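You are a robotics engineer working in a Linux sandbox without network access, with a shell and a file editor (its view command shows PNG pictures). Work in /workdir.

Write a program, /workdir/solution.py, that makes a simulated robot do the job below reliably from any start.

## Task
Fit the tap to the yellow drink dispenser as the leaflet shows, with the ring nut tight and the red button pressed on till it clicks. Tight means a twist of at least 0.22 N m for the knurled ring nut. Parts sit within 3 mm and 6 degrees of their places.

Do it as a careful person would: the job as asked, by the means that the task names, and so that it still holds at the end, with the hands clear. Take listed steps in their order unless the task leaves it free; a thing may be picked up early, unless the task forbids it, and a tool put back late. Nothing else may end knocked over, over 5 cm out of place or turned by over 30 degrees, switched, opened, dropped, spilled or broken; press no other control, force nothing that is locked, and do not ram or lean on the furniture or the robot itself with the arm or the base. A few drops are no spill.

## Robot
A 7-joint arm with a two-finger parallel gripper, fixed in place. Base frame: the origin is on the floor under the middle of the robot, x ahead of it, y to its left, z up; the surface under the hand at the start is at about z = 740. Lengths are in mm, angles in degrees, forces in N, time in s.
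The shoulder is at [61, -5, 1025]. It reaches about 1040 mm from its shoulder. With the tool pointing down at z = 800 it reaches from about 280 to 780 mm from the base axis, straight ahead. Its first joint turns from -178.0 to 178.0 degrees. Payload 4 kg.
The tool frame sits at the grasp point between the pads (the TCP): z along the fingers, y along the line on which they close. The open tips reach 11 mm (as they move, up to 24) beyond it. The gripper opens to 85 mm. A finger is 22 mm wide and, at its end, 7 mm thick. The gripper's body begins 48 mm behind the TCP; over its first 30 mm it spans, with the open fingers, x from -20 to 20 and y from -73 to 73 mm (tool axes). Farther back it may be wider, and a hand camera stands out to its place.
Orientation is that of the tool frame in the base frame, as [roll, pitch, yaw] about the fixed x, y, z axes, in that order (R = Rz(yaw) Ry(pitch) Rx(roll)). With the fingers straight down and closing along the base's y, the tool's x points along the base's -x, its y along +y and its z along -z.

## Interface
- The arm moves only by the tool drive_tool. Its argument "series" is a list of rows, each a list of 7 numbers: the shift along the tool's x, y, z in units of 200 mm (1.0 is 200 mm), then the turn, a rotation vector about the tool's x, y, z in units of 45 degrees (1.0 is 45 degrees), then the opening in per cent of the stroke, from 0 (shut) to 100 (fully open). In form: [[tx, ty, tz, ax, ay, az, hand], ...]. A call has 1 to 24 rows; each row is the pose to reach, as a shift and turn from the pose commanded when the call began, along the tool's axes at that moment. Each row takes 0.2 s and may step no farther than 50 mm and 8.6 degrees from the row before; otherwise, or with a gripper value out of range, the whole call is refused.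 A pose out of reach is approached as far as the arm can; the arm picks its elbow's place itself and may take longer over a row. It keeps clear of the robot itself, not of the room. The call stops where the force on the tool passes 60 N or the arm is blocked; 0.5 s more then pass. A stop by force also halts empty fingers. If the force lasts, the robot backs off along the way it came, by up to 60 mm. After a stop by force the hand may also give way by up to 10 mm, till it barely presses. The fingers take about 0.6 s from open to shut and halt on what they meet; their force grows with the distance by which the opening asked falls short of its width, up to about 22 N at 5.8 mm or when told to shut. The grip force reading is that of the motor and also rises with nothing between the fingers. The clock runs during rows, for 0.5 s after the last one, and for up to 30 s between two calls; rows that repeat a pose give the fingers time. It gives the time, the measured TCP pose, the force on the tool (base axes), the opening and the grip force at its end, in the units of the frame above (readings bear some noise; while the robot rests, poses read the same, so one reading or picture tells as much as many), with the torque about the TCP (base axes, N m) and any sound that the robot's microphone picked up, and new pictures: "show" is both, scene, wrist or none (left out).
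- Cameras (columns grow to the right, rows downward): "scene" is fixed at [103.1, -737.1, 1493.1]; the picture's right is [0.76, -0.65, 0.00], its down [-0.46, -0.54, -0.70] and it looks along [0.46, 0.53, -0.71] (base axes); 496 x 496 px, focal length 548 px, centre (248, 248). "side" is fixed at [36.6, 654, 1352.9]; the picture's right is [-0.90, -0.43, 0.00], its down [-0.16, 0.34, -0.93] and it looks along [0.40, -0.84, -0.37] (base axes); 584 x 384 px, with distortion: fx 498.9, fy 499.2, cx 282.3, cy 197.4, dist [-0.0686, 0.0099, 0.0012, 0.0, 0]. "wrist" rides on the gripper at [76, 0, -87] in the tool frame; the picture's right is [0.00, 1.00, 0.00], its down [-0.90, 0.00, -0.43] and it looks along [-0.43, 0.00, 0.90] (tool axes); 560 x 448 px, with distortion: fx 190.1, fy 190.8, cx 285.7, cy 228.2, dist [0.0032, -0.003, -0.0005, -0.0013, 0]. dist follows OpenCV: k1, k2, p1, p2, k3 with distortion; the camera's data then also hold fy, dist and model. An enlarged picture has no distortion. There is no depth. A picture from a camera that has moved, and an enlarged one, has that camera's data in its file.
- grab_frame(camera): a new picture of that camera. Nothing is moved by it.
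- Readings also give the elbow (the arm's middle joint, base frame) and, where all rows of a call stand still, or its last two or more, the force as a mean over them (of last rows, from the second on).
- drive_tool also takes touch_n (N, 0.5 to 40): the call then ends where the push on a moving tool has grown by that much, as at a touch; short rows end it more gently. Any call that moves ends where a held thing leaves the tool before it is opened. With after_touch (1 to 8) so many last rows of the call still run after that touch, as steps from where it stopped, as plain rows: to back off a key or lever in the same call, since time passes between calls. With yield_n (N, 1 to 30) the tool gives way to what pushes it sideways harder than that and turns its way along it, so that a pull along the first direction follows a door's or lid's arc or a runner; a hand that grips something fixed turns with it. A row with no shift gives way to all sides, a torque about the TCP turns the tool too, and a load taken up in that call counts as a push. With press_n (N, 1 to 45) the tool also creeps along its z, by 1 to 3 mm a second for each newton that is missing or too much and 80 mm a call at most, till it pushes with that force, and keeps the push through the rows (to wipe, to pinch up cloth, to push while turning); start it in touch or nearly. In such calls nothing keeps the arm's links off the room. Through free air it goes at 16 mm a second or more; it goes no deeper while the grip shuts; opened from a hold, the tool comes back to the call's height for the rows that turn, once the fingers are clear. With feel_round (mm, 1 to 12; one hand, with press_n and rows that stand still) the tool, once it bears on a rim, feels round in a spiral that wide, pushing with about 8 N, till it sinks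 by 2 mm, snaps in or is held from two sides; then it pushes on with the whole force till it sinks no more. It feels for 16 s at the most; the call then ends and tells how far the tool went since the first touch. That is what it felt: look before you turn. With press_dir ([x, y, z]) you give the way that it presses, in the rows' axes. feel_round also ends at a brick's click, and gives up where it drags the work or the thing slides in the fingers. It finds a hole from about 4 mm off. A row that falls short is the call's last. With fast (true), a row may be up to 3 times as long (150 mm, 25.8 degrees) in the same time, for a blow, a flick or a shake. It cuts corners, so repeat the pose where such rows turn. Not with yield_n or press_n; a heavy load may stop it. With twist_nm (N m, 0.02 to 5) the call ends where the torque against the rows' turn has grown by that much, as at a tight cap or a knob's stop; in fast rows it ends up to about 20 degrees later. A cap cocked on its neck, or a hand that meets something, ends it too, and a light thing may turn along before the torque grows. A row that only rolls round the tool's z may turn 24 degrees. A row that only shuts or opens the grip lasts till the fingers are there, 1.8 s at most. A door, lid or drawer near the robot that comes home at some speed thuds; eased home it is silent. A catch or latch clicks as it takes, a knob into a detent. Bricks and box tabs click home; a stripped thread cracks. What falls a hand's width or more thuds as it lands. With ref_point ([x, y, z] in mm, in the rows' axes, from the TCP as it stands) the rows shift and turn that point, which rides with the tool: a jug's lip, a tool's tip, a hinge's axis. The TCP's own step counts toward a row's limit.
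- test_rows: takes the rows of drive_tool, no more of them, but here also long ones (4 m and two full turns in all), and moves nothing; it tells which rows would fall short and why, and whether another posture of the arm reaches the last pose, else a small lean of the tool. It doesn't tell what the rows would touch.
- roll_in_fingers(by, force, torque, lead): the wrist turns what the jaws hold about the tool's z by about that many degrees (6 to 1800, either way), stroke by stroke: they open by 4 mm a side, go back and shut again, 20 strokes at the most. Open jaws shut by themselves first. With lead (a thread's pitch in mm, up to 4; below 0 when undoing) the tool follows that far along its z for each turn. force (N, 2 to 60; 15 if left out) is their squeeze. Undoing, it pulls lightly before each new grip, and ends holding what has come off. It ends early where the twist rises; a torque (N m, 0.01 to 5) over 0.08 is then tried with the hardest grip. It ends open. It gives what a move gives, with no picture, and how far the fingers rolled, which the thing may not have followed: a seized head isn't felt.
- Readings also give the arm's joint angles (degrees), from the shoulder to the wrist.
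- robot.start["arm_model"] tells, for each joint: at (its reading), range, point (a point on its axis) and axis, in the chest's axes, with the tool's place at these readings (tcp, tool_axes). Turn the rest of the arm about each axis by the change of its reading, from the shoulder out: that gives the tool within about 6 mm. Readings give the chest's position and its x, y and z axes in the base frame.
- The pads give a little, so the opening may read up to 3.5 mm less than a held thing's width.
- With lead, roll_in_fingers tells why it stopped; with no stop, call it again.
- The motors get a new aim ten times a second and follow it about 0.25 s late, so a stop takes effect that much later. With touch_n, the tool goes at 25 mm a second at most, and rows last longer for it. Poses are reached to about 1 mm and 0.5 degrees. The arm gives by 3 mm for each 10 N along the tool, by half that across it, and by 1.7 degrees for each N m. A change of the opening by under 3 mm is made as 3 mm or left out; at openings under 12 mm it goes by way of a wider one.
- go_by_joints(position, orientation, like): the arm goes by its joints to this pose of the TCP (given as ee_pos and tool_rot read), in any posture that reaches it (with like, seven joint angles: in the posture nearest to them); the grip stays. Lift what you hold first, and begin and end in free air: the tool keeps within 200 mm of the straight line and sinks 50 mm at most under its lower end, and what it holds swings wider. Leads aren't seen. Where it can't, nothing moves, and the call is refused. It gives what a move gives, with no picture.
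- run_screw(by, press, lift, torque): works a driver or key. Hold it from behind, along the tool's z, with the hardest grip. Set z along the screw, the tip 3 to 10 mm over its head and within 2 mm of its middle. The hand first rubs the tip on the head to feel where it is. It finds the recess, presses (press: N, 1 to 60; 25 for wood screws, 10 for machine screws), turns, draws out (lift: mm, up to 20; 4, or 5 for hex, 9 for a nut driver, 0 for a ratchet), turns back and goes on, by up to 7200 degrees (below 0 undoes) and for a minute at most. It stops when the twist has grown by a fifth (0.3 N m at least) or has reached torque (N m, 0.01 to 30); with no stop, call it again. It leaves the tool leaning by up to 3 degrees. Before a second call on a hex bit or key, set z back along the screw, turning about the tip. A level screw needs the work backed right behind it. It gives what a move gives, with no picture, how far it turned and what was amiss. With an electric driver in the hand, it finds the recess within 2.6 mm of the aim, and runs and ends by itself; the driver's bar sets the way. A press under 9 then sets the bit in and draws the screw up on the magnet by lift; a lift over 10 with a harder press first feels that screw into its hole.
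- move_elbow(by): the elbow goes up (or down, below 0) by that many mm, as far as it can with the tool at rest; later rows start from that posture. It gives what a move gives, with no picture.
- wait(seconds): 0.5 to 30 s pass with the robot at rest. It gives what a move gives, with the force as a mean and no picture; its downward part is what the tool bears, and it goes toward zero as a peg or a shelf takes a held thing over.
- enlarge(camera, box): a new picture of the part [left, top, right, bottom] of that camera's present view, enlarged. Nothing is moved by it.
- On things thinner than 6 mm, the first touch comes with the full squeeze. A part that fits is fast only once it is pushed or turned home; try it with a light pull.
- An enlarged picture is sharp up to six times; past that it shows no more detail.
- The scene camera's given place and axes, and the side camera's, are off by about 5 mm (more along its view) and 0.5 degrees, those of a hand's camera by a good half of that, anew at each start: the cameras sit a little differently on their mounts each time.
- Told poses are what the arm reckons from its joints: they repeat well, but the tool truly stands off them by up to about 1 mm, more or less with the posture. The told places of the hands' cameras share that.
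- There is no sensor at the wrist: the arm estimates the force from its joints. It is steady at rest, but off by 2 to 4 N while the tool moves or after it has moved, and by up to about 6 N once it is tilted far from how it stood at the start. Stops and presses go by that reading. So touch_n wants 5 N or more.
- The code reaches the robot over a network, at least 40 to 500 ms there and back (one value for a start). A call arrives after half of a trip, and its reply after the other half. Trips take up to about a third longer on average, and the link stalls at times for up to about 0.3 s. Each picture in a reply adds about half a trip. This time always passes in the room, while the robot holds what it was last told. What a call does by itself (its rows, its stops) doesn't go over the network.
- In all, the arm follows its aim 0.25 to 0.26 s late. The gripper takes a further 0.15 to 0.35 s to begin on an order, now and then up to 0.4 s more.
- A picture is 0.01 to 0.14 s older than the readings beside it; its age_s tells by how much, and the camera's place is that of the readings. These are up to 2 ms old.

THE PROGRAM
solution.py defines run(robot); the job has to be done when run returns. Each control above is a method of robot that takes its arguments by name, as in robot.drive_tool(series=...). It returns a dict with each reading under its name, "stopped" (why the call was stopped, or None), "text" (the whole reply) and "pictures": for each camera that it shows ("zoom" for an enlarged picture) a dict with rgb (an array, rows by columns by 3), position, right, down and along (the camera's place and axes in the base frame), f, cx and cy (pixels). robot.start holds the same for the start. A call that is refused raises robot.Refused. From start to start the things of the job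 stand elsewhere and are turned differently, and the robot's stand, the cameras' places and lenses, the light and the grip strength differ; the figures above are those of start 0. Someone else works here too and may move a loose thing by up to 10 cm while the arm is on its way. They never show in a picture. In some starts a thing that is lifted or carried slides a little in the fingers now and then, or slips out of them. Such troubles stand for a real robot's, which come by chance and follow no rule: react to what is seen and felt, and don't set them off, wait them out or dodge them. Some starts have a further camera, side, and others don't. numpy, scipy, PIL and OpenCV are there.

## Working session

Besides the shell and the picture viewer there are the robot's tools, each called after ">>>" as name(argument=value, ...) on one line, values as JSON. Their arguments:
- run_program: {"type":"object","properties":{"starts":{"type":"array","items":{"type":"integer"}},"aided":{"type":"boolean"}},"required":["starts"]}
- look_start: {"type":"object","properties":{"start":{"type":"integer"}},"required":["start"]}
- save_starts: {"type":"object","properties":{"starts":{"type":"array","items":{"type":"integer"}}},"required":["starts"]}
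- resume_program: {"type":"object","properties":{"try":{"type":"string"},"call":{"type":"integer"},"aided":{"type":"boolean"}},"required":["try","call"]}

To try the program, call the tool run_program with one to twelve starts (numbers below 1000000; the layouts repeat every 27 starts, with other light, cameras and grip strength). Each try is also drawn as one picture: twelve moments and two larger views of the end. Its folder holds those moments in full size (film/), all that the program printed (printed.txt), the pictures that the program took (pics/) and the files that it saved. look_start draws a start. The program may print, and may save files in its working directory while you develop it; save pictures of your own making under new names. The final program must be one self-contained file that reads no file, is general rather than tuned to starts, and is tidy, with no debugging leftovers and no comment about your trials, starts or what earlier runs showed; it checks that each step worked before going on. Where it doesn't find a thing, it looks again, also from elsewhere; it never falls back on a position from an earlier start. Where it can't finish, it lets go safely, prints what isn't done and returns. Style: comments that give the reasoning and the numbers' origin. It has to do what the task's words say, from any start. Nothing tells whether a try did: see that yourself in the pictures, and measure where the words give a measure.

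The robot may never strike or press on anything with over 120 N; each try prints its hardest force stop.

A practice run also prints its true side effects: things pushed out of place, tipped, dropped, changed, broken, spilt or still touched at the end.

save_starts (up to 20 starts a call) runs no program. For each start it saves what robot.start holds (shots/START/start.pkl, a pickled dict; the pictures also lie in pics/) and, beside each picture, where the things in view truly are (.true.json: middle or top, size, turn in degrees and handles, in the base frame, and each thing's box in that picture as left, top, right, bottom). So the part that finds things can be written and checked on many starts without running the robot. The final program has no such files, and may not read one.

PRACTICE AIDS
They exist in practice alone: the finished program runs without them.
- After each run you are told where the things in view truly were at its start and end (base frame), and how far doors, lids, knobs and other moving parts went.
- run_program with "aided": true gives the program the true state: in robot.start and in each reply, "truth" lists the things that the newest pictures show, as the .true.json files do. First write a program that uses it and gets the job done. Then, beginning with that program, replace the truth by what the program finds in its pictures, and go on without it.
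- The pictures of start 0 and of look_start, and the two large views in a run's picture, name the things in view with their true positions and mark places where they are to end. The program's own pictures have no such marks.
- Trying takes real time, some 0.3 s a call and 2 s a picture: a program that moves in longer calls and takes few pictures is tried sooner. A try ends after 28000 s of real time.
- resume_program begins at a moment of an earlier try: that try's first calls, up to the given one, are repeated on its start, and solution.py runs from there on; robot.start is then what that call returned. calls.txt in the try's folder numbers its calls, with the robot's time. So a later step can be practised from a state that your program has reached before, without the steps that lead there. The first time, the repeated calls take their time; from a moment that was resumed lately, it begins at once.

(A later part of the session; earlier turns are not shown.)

```bash
cd /workdir && grep -v "    fit" runs/023_start28/trace.txt | tail -75 | cut -c1-200
```

```text
  < take True
  > holds valve stem #51
      #52 drive 2 100.2 [-18.5, -645.0, 840.7] [-179.9, 35.0, -7.6] F [3.0, -0.6, 0.5] Tz 0.07 w 14.9 30.9 j7 69.3
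  < holds True
  > set_down valve stem #52
      #53 drive 18 104.5 [-52.2, -641.3, 1029.7] [177.2, -54.4, -6.2] F [1.0, -1.9, -0.7] Tz -0.11 w 14.9 30.8 j7 98.1
  > holds valve stem #53
      #54 drive 2 105.6 [-52.1, -641.3, 1029.7] [177.2, -54.3, -6.2] F [1.0, -2.0, -0.7] Tz -0.1 w 14.9 30.9 j7 98.1
  < holds True
      #55 drive 20 112.5 [-51.8, -641.0, 872.8] [178.9, -54.7, -7.1] F [0.5, -2.4, 0.2] Tz 0.13 w 14.9 30.5 j7 111.2
      #56 drive 15 117.8 [-52.2, -640.5, 763.8] [179.9, -54.4, -7.9] F [0.6, -0.8, 0.5] Tz 0.1 w 14.9 30.6 j7 116.6
  > lower valve stem #56
      #57 drive 5 119.2 [-52.5, -640.5, 763.6] [179.8, -54.6, -7.7] F [0.8, -1.2, 0.5] Tz 0.12 w 14.9 30.6 j7 116.7 stopped in row 4: the force on the tool changed by as much as was asked; the command
      #58 drive 5 120.8 [-52.5, -641.1, 763.6] [180.0, -54.5, -7.2] F [1.0, -0.5, 0.2] Tz -0.19 w 14.9 31.1 j7 116.4 stopped in row 4: the force on the tool changed by as much as was asked; the comman
      #59 drive 5 122.6 [-52.7, -640.8, 763.4] [179.9, -55.1, -7.6] F [1.9, -0.8, -0.2] Tz -0.07 w 14.9 30.6 j7 116.6 stopped in row 5: the force on the tool changed by as much as was asked; the comma
  < lower False
  > holds valve stem #59
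      #60 drive 2 123.7 [-52.8, -640.9, 763.4] [179.9, -55.1, -7.5] F [1.6, -1.0, -0.3] Tz -0.09 w 14.9 31.0 j7 116.6
  < holds True
  > let_go valve stem #60
      #61 drive 2 125.0 [-52.8, -640.9, 763.4] [179.9, -55.1, -7.6] F [1.7, -1.2, -0.8] Tz -0.09 w 23.3 0.1 j7 116.6
      #62 drive 5 126.7 [-52.9, -641.1, 803.7] [179.9, -55.1, -7.6] F [2.0, -1.3, -1.0] Tz -0.17 w 23.3 0.0 j7 114.7
  < let_go None
  < set_down None
      #63 drive 7 128.8 [-52.8, -641.0, 1029.4] [177.0, -54.9, -5.8] F [0.1, -3.0, -0.6] Tz 0.3 w 23.3 0.1 j7 98.4
      #64 drive 20 134.1 [-68.8, -626.6, 1040.8] [-179.7, 0.0, -142.1] F [0.3, -0.7, 0.2] Tz -0.18 w 85.2 0.0 j7 -37.9
      #65 drive 1 135.0 [-68.8, -626.7, 1040.6] [-179.7, 0.0, -142.0] F [0.2, -0.7, 0.3] Tz -0.18 w 85.2 0.1 j7 -37.9
      #68 drive 10 138.3 [-18.5, -634.9, 1040.5] [180.0, -0.1, -92.2] F [-0.6, 0.0, 0.5] Tz -0.12 w 85.2 0.0 j7 6.0
      #71 drive 16 142.9 [-91.6, -621.0, 1039.9] [180.0, -0.1, 167.7] F [0.7, 0.7, 1.0] Tz -0.07 w 85.2 0.2 j7 -84.3
  > hover valve stem #73
      #74 drive 20 149.5 [-35.8, -640.5, 1030.4] [161.6, 27.8, -44.3] F [1.5, 0.7, 0.2] Tz 0.02 w 27.1 0.0 j7 54.0
      #75 drive 6 151.4 [-23.6, -643.7, 1028.2] [-180.0, 40.1, -7.7] F [0.3, 0.1, 1.2] Tz 0.03 w 27.1 0.1 j7 83.4
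      #76 drive 20 158.5 [-23.1, -643.9, 869.3] [-180.0, 40.1, -7.7] F [1.9, 1.3, 2.0] Tz 0.2 w 27.1 0.0 j7 69.0
      #77 drive 7 161.3 [-23.1, -643.8, 821.9] [-180.0, 40.1, -7.7] F [0.4, 2.1, 2.8] Tz 0.32 w 27.1 0.1 j7 66.2
  < hover True
  > take valve stem #78
      #79 drive 2 162.7 [-23.5, -643.5, 783.1] [-180.0, 40.1, -7.7] F [1.4, 1.1, -0.3] Tz 0.14 w 27.1 0.1 j7 64.2
      #80 drive 2 163.8 [-23.6, -643.7, 783.6] [179.9, 40.1, -7.7] F [1.4, 1.1, 0.0] Tz 0.14 w 27.1 0.1 j7 64.2
      #81 drive 2 164.9 [-23.6, -643.6, 783.5] [-180.0, 40.1, -7.7] F [1.4, 1.0, -0.2] Tz 0.14 w 27.1 0.2 j7 64.2
      #82 drive 2 166.0 [-22.5, -644.3, 782.9] [-180.0, 40.1, -7.7] F [1.2, 1.4, 0.7] Tz 0.22 w 27.1 0.1 j7 64.2
      #83 drive 7 168.1 [-22.9, -644.6, 767.3] [-180.0, 40.1, -7.7] F [1.8, 0.9, 1.8] Tz 0.16 w 27.1 0.1 j7 63.6
      #84 drive 2 169.6 [-23.4, -644.1, 767.3] [179.9, 39.8, -7.7] F [1.4, 0.5, 0.1] Tz 0.02 w 15.1 30.8 j7 63.5
      #85 drive 4 171.1 [-23.1, -644.4, 785.4] [179.8, 39.8, -7.7] F [0.5, 2.0, -1.2] Tz 0.11 w 15.1 30.5 j7 64.4
      #86 drive 2 172.2 [-23.2, -644.5, 820.4] [179.8, 39.8, -7.7] F [2.4, 0.9, -0.8] Tz 0.1 w 15.1 30.7 j7 66.3
  > inspect valve stem #86
  < inspect True [32.04  1.26 -2.32] axis [-0.57 -0.    0.82] x [ 0.82 -0.    0.57] n 1
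  < take True
  > holds valve stem #87
      #88 drive 2 175.4 [-23.5, -644.3, 820.2] [179.9, 39.8, -7.7] F [2.9, 0.9, -0.9] Tz 0.15 w 15.1 30.1 j7 66.3
  < holds True
  > set_down valve stem #88
      #89 drive 17 179.6 [-50.3, -640.9, 1028.3] [179.1, -35.2, -7.1] F [1.3, -2.2, 0.2] Tz 0.02 w 14.9 30.6 j7 95.8
  > holds valve stem #89
      #90 drive 2 180.7 [-50.3, -641.0, 1028.4] [179.1, -35.2, -7.1] F [1.3, -2.2, 0.3] Tz 0.01 w 14.9 31.2 j7 95.8
  < holds True
      #91 drive 20 187.8 [-49.5, -640.5, 870.5] [179.4, -34.7, -7.2] F [1.7, -1.3, 1.0] Tz -0.02 w 14.9 30.9 j7 106.7
      #92 drive 14 189.4 [-50.4, -640.3, 843.6] [179.9, -34.9, -7.5] F [0.7, -2.3, 0.6] Tz -0.01 w 0.0 22.9 j7 107.9 heard: thud stopped in row 4: the held thing left the tool; the commanded pose is n
  > lower valve stem #92
      #93 drive 20 193.6 [-50.9, -640.6, 803.8] [179.5, -34.9, -7.2] F [1.4, -0.1, 1.1] Tz -0.17 w 0.0 22.6 j7 110.1 stopped in row 17: the force on the tool changed by as much as was asked; the comma
      #94 drive 16 195.2 [-50.4, -640.8, 803.5] [-179.8, -34.6, -7.6] F [0.9, -0.9, 1.4] Tz -0.11 w 0.0 21.5 j7 109.5 stopped in row 5: the force on the tool changed by as much as was asked; the comma
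      #95 drive 16 196.9 [-51.2, -640.8, 803.1] [179.6, -34.8, -7.3] F [2.0, -1.3, 0.0] Tz -0.04 w 0.0 20.9 j7 110.0 stopped in row 5: the force on the tool changed by as much as was asked; the comman
  < lower False
  > holds valve stem #95
      #96 drive 2 198.0 [-49.8, -640.4, 803.4] [179.6, -34.8, -7.3] F [1.2, -0.4, 0.2] Tz -0.05 w 0.0 22.3 j7 110.0
  < holds False
  < set_down None
Traceback (most recent call last):
  File "solution.py", line 1499, in run
    try: _run(r)
         ~~~~^^^
  File "solution.py", line 1401, in run
    job.set_down(); pose = bench.loose[part]
                           ~~~~~~~~~~~^^^^^^
KeyError: Part(name='valve stem', shape=<<run_path>.Shape object at 0x7efc6a963230>, tints='plain or black', width=15, band=(31, 38), hold=32.5, seat=-30, entry=0, squeeze=0, reversible=False, core=<<
```

View /workdir/runs/023_start28/film.png

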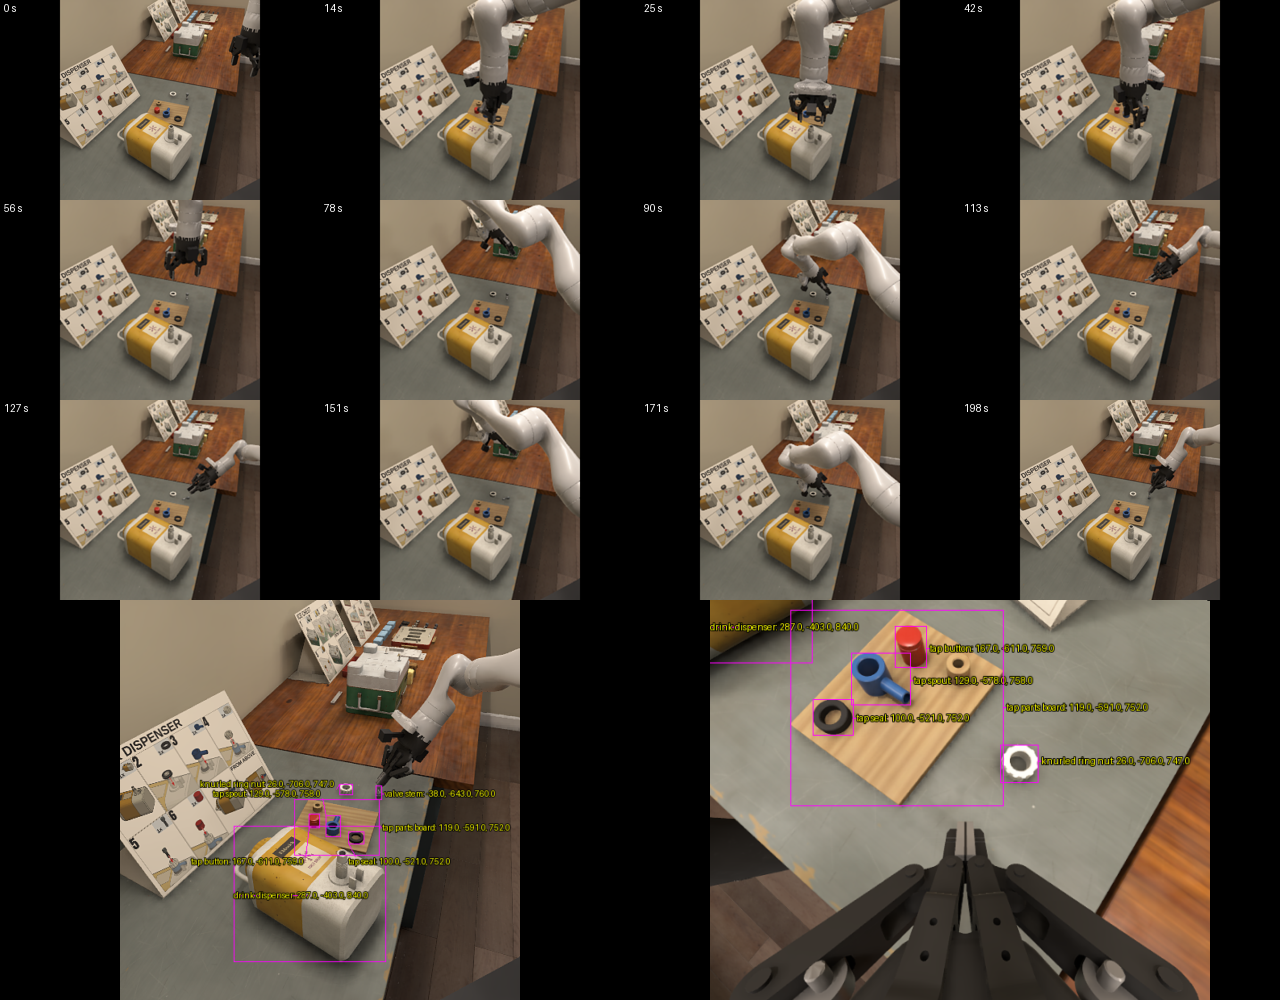

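```bash
cd /workdir && wc -l src/*.py && cat src/10_head.py src/20_shapes.py src/30_view.py
```

```text
   76 src/10_head.py
  154 src/20_shapes.py
  147 src/30_view.py
  189 src/40_arm.py
  341 src/50_bench.py
  471 src/60_job.py
 1378 total
"""Fit the tap to the drink dispenser, in the leaflet's order: seal, spout, ring nut, stem, button.

Every part is a turned shape of known size, so it is found and measured by matching its outline to the edges
in enlarged pictures of the hand camera: on the table, again in the fingers, and once more on the dispenser.
Lengths are in mm, angles in degrees, and a pose is a pair (place, 3x3 axes).
"""
from dataclasses import dataclass

import cv2
import numpy as np
from scipy.ndimage import map_coordinates, maximum_filter
from scipy.optimize import least_squares, minimize
from scipy.spatial.transform import Rotation

X, Y, Z = np.eye(3)


class Trouble(Exception):
    """A step cannot be finished."""


def unit(v):
    return v / np.linalg.norm(v, axis=-1, keepdims=True)


def turn(vector):
    """The rotation by a rotation vector in degrees."""
    return Rotation.from_rotvec(vector, degrees=True).as_matrix()


def turn_from(a, b):
    """The rotation vector that takes the axes a to the axes b."""
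    return Rotation.from_matrix(b @ a.T).as_rotvec(degrees=True)


def placed(pose, points):
    """Points given in a frame that stands at this pose."""
    return points @ pose[1].T + pose[0]


def joined(frame, pose):
    """A pose given in a frame, as seen from outside that frame."""
    return placed(frame, pose[0]), frame[1] @ pose[1]


def inverse(pose):
    return -pose[0] @ pose[1], pose[1].T


def raised(pose, height):
    return pose[0] + Z * height, pose[1]


def wrap(angle):
    return (angle + 180) % 360 - 180


def heading(v):
    return np.degrees(np.arctan2(v[1], v[0]))


def level(angle):
    """The level unit vector with this heading."""
    return turn(Z * angle) @ X


def between(a, b):
    return np.degrees(np.arccos(np.clip(unit(a) @ unit(b), -1, 1)))


def swing(a, b):
    """The shortest rotation vector that takes direction a to direction b."""
    axis = np.cross(a, b)
    return axis / (np.linalg.norm(axis) + 1e-12) * between(a, b)


# ---------------------------------------------------------------------------------------------------- shapes

class Lathe:
    """A turned solid, from the corners (radius, height) of its section, set at a pose in a shape's frame."""
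    CELL = 0.1

    def __init__(self, corners, place=(0, 0, 0), axes=np.eye(3), blunt=()):
        self.corners = np.array(corners, float)
        self.place, self.axes = np.array(place, float), axes
        self.blunt = blunt  # corners that show no edge
        self.low = np.array([0, self.corners[:, 1].min() - 1])
        cells = np.round((self.corners - self.low) / self.CELL).astype(np.int32)
        section = np.zeros(cells.max(0)[::-1] + 10, np.uint8)
        cv2.fillPoly(section, [cells], 1)
        # Shrunk a little, so that a point on the surface is not hidden by that same surface.
        self.section = cv2.erode(section, np.ones((5, 5), np.uint8)) > 0

    def moved(self, height):
        return Lathe(self.corners, self.place + Z * height, self.axes, self.blunt)

    def holds(self, points):
        q = (points - self.place) @ self.axes
        rows, columns = self.section.shape
        r = np.minimum(np.hypot(q[..., 0], q[..., 1]) / self.CELL + 0.5, columns - 1).astype(int)
        h = np.clip((q[..., 2] - self.low[1]) / self.CELL + 0.5, 0, rows - 1).astype(int)
        return self.section[h, r]

    @staticmethod
    def circle(r, h, gap):
        a = np.linspace(0, 2 * np.pi, max(12, int(2 * np.pi * r / gap)), endpoint=False)
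        return np.c_[r * np.cos(a), r * np.sin(a), h + 0 * a], np.c_[-np.sin(a), np.cos(a), 0 * a]

    def sides(self):
        return zip(self.corners, np.roll(self.corners, -1, axis=0))

    def edges(self, eye, gap):
        """Points on the rims and on the walls' contours as seen from eye, with the direction of their line."""
        eye = (eye - self.place) @ self.axes
        lines = [self.circle(r, h, gap) for k, (r, h) in enumerate(self.corners) if r > 0 and k not in self.blunt]
        for (r0, h0), (r1, h1) in self.sides():
            if r0 == r1 and h1 > h0 + 2 and np.hypot(*eye[:2]) > r0 > 0:
                h = np.arange(h0 + gap / 2, h1, gap)
                for side in (-1, 1):
                    a = np.arctan2(eye[1], eye[0]) + side * np.arccos(r0 / np.hypot(*eye[:2]))
                    lines.append((np.c_[r0 * np.cos(a) + 0 * h, r0 * np.sin(a) + 0 * h, h], np.tile(Z, (len(h), 1))))
        points, directions = (np.vstack(part) for part in zip(*lines))
        return points @ self.axes.T + self.place, directions @ self.axes.T

    def skin(self, gap):
        """Points spread over the surface, with their outward normals."""
        rings = []
        for a, b in self.sides():
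            count, (dr, dh) = int(np.linalg.norm(b - a) / gap + 0.5), unit(b - a)
            for k in range(count if a[0] + b[0] > 0 else 0):
                points, tangents = self.circle(*(a + (b - a) * (k + 0.5) / count), gap)
                rings.append((points, np.cross(tangents, Z) * dh - Z * dr))
        points, normals = (np.vstack(part) for part in zip(*rings))
        return points @ self.axes.T + self.place, normals @ self.axes.T


class Shape:
    """One or more turned solids. Its z is the axis, with z = 0 at its underside."""
    RAY = np.geomspace(0.3, 90, 70)  # distances at which a line of sight is tried

    def __init__(self, *solids, hidden_by=()):
        self.solids, self.hidden_by = solids, tuple(hidden_by)
        self.points, self.normals = (np.vstack(part) for part in zip(*(s.skin(2.0) for s in solids)))
        self.middle = (self.points.min(0) + self.points.max(0)) / 2

    def visible(self, points, eye):
        rays = points[:, None] + unit(eye - points)[:, None] * self.RAY[:, None]
        return ~np.any([s.holds(rays).any(1) for s in self.solids + self.hidden_by], axis=0)

    def outline(self, pose, view, gap):
        """The edge points that this view sees, with their directions, in the shape's own frame."""
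        eye = np.linalg.solve(pose[1], view.eye - pose[0])
        points, directions = (np.vstack(part) for part in zip(*(s.edges(eye, gap) for s in self.solids)))
        keep = self.visible(points, eye) & view.sees(placed(pose, points))
        return points[keep], directions[keep]

    def colour(self, pose, view):
        """The median colour of the surfaces that face the camera."""
        eye = np.linalg.solve(pose[1], view.eye - pose[0])
        points = self.points[self.normals @ unit(eye) > 0.6]
        points = placed(pose, points[self.visible(points, eye)])
        points = points[view.sees(points)]
        return np.median(view.sample(view.rgb, points), axis=0) + 1 if len(points) else np.ones(3)


def ring(inner, outer, height, bevel=0.8):
    """A ring with bevelled edges. Of the lower bevels only the ends of the walls can be seen."""
    return Lathe([(inner + bevel, 0), (outer - bevel, 0), (outer, bevel), (outer, height - bevel),
                  (outer - bevel, height), (inner + bevel, height), (inner, height - bevel), (inner, bevel)])


# All sizes were measured on the parts, in enlarged pictures from several sides.
SEAL = Shape(ring(10.6, 18, 8))
SPOUT = Shape(ring(10.6, 17, 20),
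              Lathe([(4.5, 16), (6.5, 16), (6.5, 44.3), (5.8, 45), (4.5, 45)], (0, 0, 10), turn(Y * 90), blunt=(0, 1)))
# The nut's 12 knurls reach out to 18 mm; between them no round edge shows.
NUT = Shape(Lathe([(11.4, 0), (16.5, 0), (17.3, 1), (17.3, 13), (16.5, 14), (11.4, 14), (10.55, 13.1), (10.55, 0.9)],
                  blunt=(2, 3)))
STEM = Shape(Lathe([(0, 0), (4, 0), (4.8, 0.8), (4.8, 7), (4.5, 7.3), (4.5, 30), (7.5, 30), (7.5, 38.8), (6.6, 40),
                    (0, 40)], blunt=(4, 5)))
BUTTON = Shape(Lathe([(9.5, 0), (13.5, 0), (13.5, 17), (13.2, 17.3), (13.2, 21.3), (8, 22.7), (0, 23), (0, 18),
                      (9.5, 18)], blunt=(3, 5, 8)))
HOLDER = Shape(ring(5.6, 13, 16))  # the wooden socket on the parts board
# The dispenser's threaded stub, with z = 0 at its top. The dispenser's own top is 56 below.
STUB = Shape(Lathe([(5.55, -56), (22.5, -56), (21.1, -53), (10.2, -53), (10.2, -17.6), (8.55, -16.4), (8.55, -0.8),
                    (7.9, 0), (6.75, 0), (5.55, -1.2)], blunt=(0,)))
# The dispenser, from the top of its stub, with x toward the ribs that take the spout's nozzle.
DECK, FLOOR = -56, -200  # its upper face, and the table
BAND = (-145, -32)  # the yellow band's ends
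DISPENSER = np.array([[(-172, -72, FLOOR), (52, 72, DECK)],  # body
                      [(-224, -58, FLOOR), (-172, 58, DECK - 22)],  # cap and handle
                      [(23, 8, DECK), (35, 14, -32)], [(23, -14, DECK), (35, -8, -32)]])  # ribs
BOARD = 8  # the parts board's thickness


@dataclass(eq=False)
class Part:
    name: str
    shape: Shape
    tints: str
    width: float  # across the grip
    band: tuple = (0, 0)  # the heights, over its underside, between which the pads can bear on it
    hold: float = 0  # how far the fingertips must stay over its underside for it to be fitted
    seat: float = 0  # its underside's height from the stub's top when it is home
    entry: float = 0  # the same when it first meets the stub, or the stem's head
    squeeze: float = 0  # the opening that is asked to hold it
    reversible: bool = False  # whether it is the same either way up
    core: Shape = None  # its round body, if that isn't all of it

    def __post_init__(self):
        self.core = self.core or self.shape

    def foot(self, pose):
        """The height of its lowest point."""
        return placed(pose, self.shape.points)[:, 2].min()

    def middle(self, pose):
        return placed(pose, self.core.middle)


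# The seal is held lightly: a full grip flattens it to 25 mm, and then it won't pass the thread.
SEAL_PART = Part('seal', SEAL, 'black', 36, (1.8, 6.2), hold=1.2, seat=-53, squeeze=31.5, reversible=True)
SPOUT_PART = Part('spout', SPOUT, 'blue', 34, (3, 17), hold=5, seat=-45, reversible=True, core=Shape(SPOUT.solids[0]))
NUT_PART = Part('ring nut', NUT, 'plain', 36, (2, 12), hold=3.5, seat=-25, reversible=True)
STEM_PART = Part('valve stem', STEM, 'plain or black', 15, (31, 38), hold=32.5, seat=-30)
BUTTON_PART = Part('button', BUTTON, 'red', 27, (2, 16), hold=8.5, seat=-8, entry=10)
PARTS = SEAL_PART, SPOUT_PART, NUT_PART, STEM_PART, BUTTON_PART
HOLDER_PART = Part('holder', HOLDER, 'wood', 26)


# ---------------------------------------------------------------------------------------------------- pictures

class View:
    """A picture with its camera. mount is the camera's error: a shift and a turn along its own axes."""

    def __init__(self, picture, mount=np.zeros(6), blockers=()):
        self.rgb = picture['rgb'].astype(np.float32)
        self.size = np.array(self.rgb.shape[1::-1])
        self.focal = np.array([picture['f'], picture.get('fy', picture['f'])])
        self.centre = np.array([picture['cx'], picture['cy']])
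        axes = np.array([picture['right'], picture['down'], picture['along']]).T
        self.told = np.array(picture['position']), Rotation.from_matrix(axes).as_matrix()
        self.remount(mount)
        self.fields = {}
        self.free = np.ones(self.rgb.shape[:2], np.uint8)
        for corners in blockers:  # convex bodies in front of everything else: the fingers
            cv2.fillConvexPoly(self.free, cv2.convexHull(self.project(corners).astype(np.int32)), 0)

    def remount(self, mount):
        place, axes = self.told
        self.eye, self.axes = place + axes @ mount[:3], axes @ turn(mount[3:])

    def project(self, points):
        v = (points - self.eye) @ self.axes
        return self.centre + self.focal * v[..., :2] / np.maximum(v[..., 2:], 1)

    def at_height(self, pixels, z):
        """Where the rays through these pixels come down to the height z."""
        pixels = np.asarray(pixels, float)
        rays = np.concatenate([(pixels - self.centre) / self.focal, np.ones_like(pixels[..., :1])], -1) @ self.axes.T
        return self.eye + rays * (z - self.eye[2]) / np.minimum(rays[..., 2:], -0.05)

    def scale(self, point):
        """Pixels for each mm at this point."""
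        return self.focal[0] / max((point - self.eye) @ self.axes[:, 2], 20)

    def sees(self, points):
        pixels = self.project(points)
        inside = np.all((pixels > 2) & (pixels < self.size - 3), axis=-1)
        u, v = np.clip(pixels, 0, self.size - 1).astype(int).T
        return inside & (self.free[v, u] > 0)

    def sample(self, image, points):
        u, v = np.clip(self.project(points) + 0.5, 0, self.size - 1).astype(int).T
        return image[v, u]

    def field(self, blur, sharp=False):
        """Each pixel's edge as a vector at twice the gradient's angle, so that either polarity counts alike
        and clutter averages to nothing. Its length saturates at 1, or, if sharp, peaks on the very edge."""
        key = round(blur, 1), sharp
        if key not in self.fields:
            # The logarithm makes an edge count by its contrast, in shade as in light.
            image = cv2.GaussianBlur(np.log(self.rgb + 20), (0, 0), key[0])
            gx, gy = (cv2.Scharr(image, -1, *d) * (key[0] + 0.7) / 32 for d in ((1, 0), (0, 1)))
            xx, yy, xy = (gx * gx).mean(2), (gy * gy).mean(2), (gx * gy).mean(2)
            power = xx + yy
            floor = 3 * np.median(power) + 0.012 ** 2  # well above this camera's grain
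            divisor = (power + floor) ** (0.75 if sharp else 1)
            self.fields[key] = np.dstack([(xx - yy) / divisor, 2 * xy / divisor]).astype(np.float32)
        return self.fields[key]

    def normals(self, points, directions):
        """The pixels of edge points, and the field that an edge through each of them would have."""
        pixels = self.project(points)
        tx, ty = (self.project(points + 0.1 * directions) - pixels).T
        return pixels, np.c_[ty * ty - tx * tx, -2 * tx * ty] / (tx * tx + ty * ty + 1e-9)[:, None]

    def agreement(self, outline, pose, blur, sharp=False):
        """How well an outline at this pose lies on edges: 1 at best, 0 by chance."""
        if len(outline[0]) < 10:
            return 0.0
        pixels, wanted = self.normals(placed(pose, outline[0]), outline[1] @ pose[1].T)
        field = self.field(blur, sharp)
        return sum(map_coordinates(field[..., k], pixels.T[::-1], order=1) @ wanted[:, k] for k in (0, 1)) / len(pixels)


def sweep(view, shape, axes, z, near=None, within=np.inf, count=1, blur=0.3):
    """The best (score, pose) of a shape with these axes and its origin at the height z, anywhere in the view."""
    width, height = view.size
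    # Within a tile the changing line of sight shifts the shape's top and foot by 1 mm at most.
    tile = int(np.clip(4 * view.focal[0] / np.ptp(shape.points @ axes[2]), 60, 140))
    scores = np.full((height, width), -1, np.float32)
    lift = axes @ shape.middle
    places = view.at_height(np.dstack(np.meshgrid(np.arange(width), np.arange(height))), z + lift[2]) - lift
    allowed = np.linalg.norm(places[..., :2] - (0 if near is None else near[:2]), axis=-1) <= within
    field = view.field(max(0.7, blur * view.scale(places[height // 2, width // 2])))
    field = np.pad(field * view.free[..., None], ((height, height), (height, height), (0, 0)))
    for top in range(0, height, tile):
        for left in range(0, width, tile):
            rows, columns = np.nonzero(allowed[top:top + tile, left:left + tile])
            if not len(rows):
                continue
            low = np.array([left + columns.min(), top + rows.min()])
            high = np.array([left + columns.max(), top + rows.max()]) + 1
            middle = (low + high) // 2
            place = places[middle[1], middle[0]]
            eye = np.linalg.solve(axes, view.eye - place)
            points, directions = (np.vstack(p) for p in zip(*(s.edges(eye, 1.5) for s in shape.solids)))
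            keep = shape.visible(points, eye)
            at, wanted = view.normals(points[keep] @ axes.T + place, directions[keep] @ axes.T)
            at = np.round(at - middle).astype(int)
            reach = np.abs(at).max(initial=0)
            if view.scale(place) < 0.5 or not 0 < reach <= height:
                continue
            kernel = np.zeros((2 * reach + 1, 2 * reach + 1, 2), np.float32)
            np.add.at(kernel, (at[:, 1] + reach, at[:, 0] + reach), wanted / len(at))
            (u0, v0), (u1, v1) = low + height - reach, high + height + reach
            scores[low[1]:high[1], low[0]:high[0]] = cv2.matchTemplate(field[v0:v1, u0:u1], kernel, cv2.TM_CCORR)
    scores[~allowed] = -1
    peaks = np.argwhere((scores == maximum_filter(scores, 15)) & (scores > 0))
    peaks = sorted(peaks, key=lambda p: -scores[p[0], p[1]])[:count]
    return [(float(scores[v, u]), (places[v, u], axes)) for v, u in peaks]


def best_of(found):
    """The best of several (score, pose)."""
    return max(found, key=lambda f: f[0], default=(0, None))


def fit(views, shape, pose, shifts, turns=(), blurs=(0.6, 0.3, 0.13)):
    """Move a pose till the shape's outline lies on the edges, from coarse to fine; gives (score, pose).

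    shifts and turns are the ways in which it may move (vectors in mm, rotation vectors in degrees), each as
    long as it takes to move the outline by about 1 mm. blurs are in mm."""
    ways = np.array([np.r_[s, 0, 0, 0] for s in shifts] + [np.r_[0, 0, 0, t] for t in turns])

    def moved(amounts):
        change = amounts @ ways
        axes = turn(change[3:]) @ pose[1] if len(turns) else pose[1]
        return pose[0] + (pose[1] - axes) @ shape.middle + change[:3], axes

    for blur in blurs:
        seen = [(v, shape.outline(pose, v, 1.0), max(0.7, blur * v.scale(pose[0]))) for v in views]
        simplex = np.vstack([np.zeros(len(ways)), np.eye(len(ways)) * blur])
        best = minimize(lambda a: -sum(v.agreement(outline, moved(a), b, True) for v, outline, b in seen), simplex[0],
                        method='Nelder-Mead', options=dict(initial_simplex=simplex, xatol=0.01, fatol=1, maxfev=400))
        pose = moved(best.x)
    return float(np.mean([v.agreement(outline, pose, b) for v, outline, b in seen])), pose


def free_shifts(view, point):
    """Shifts across the line of sight and along it; the latter shows only in the size, so it is longer."""
    ray = unit(point - view.eye)
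    across = unit(np.cross(ray, view.axes[:, 1]))
    return across, np.cross(ray, across), 6 * ray
```

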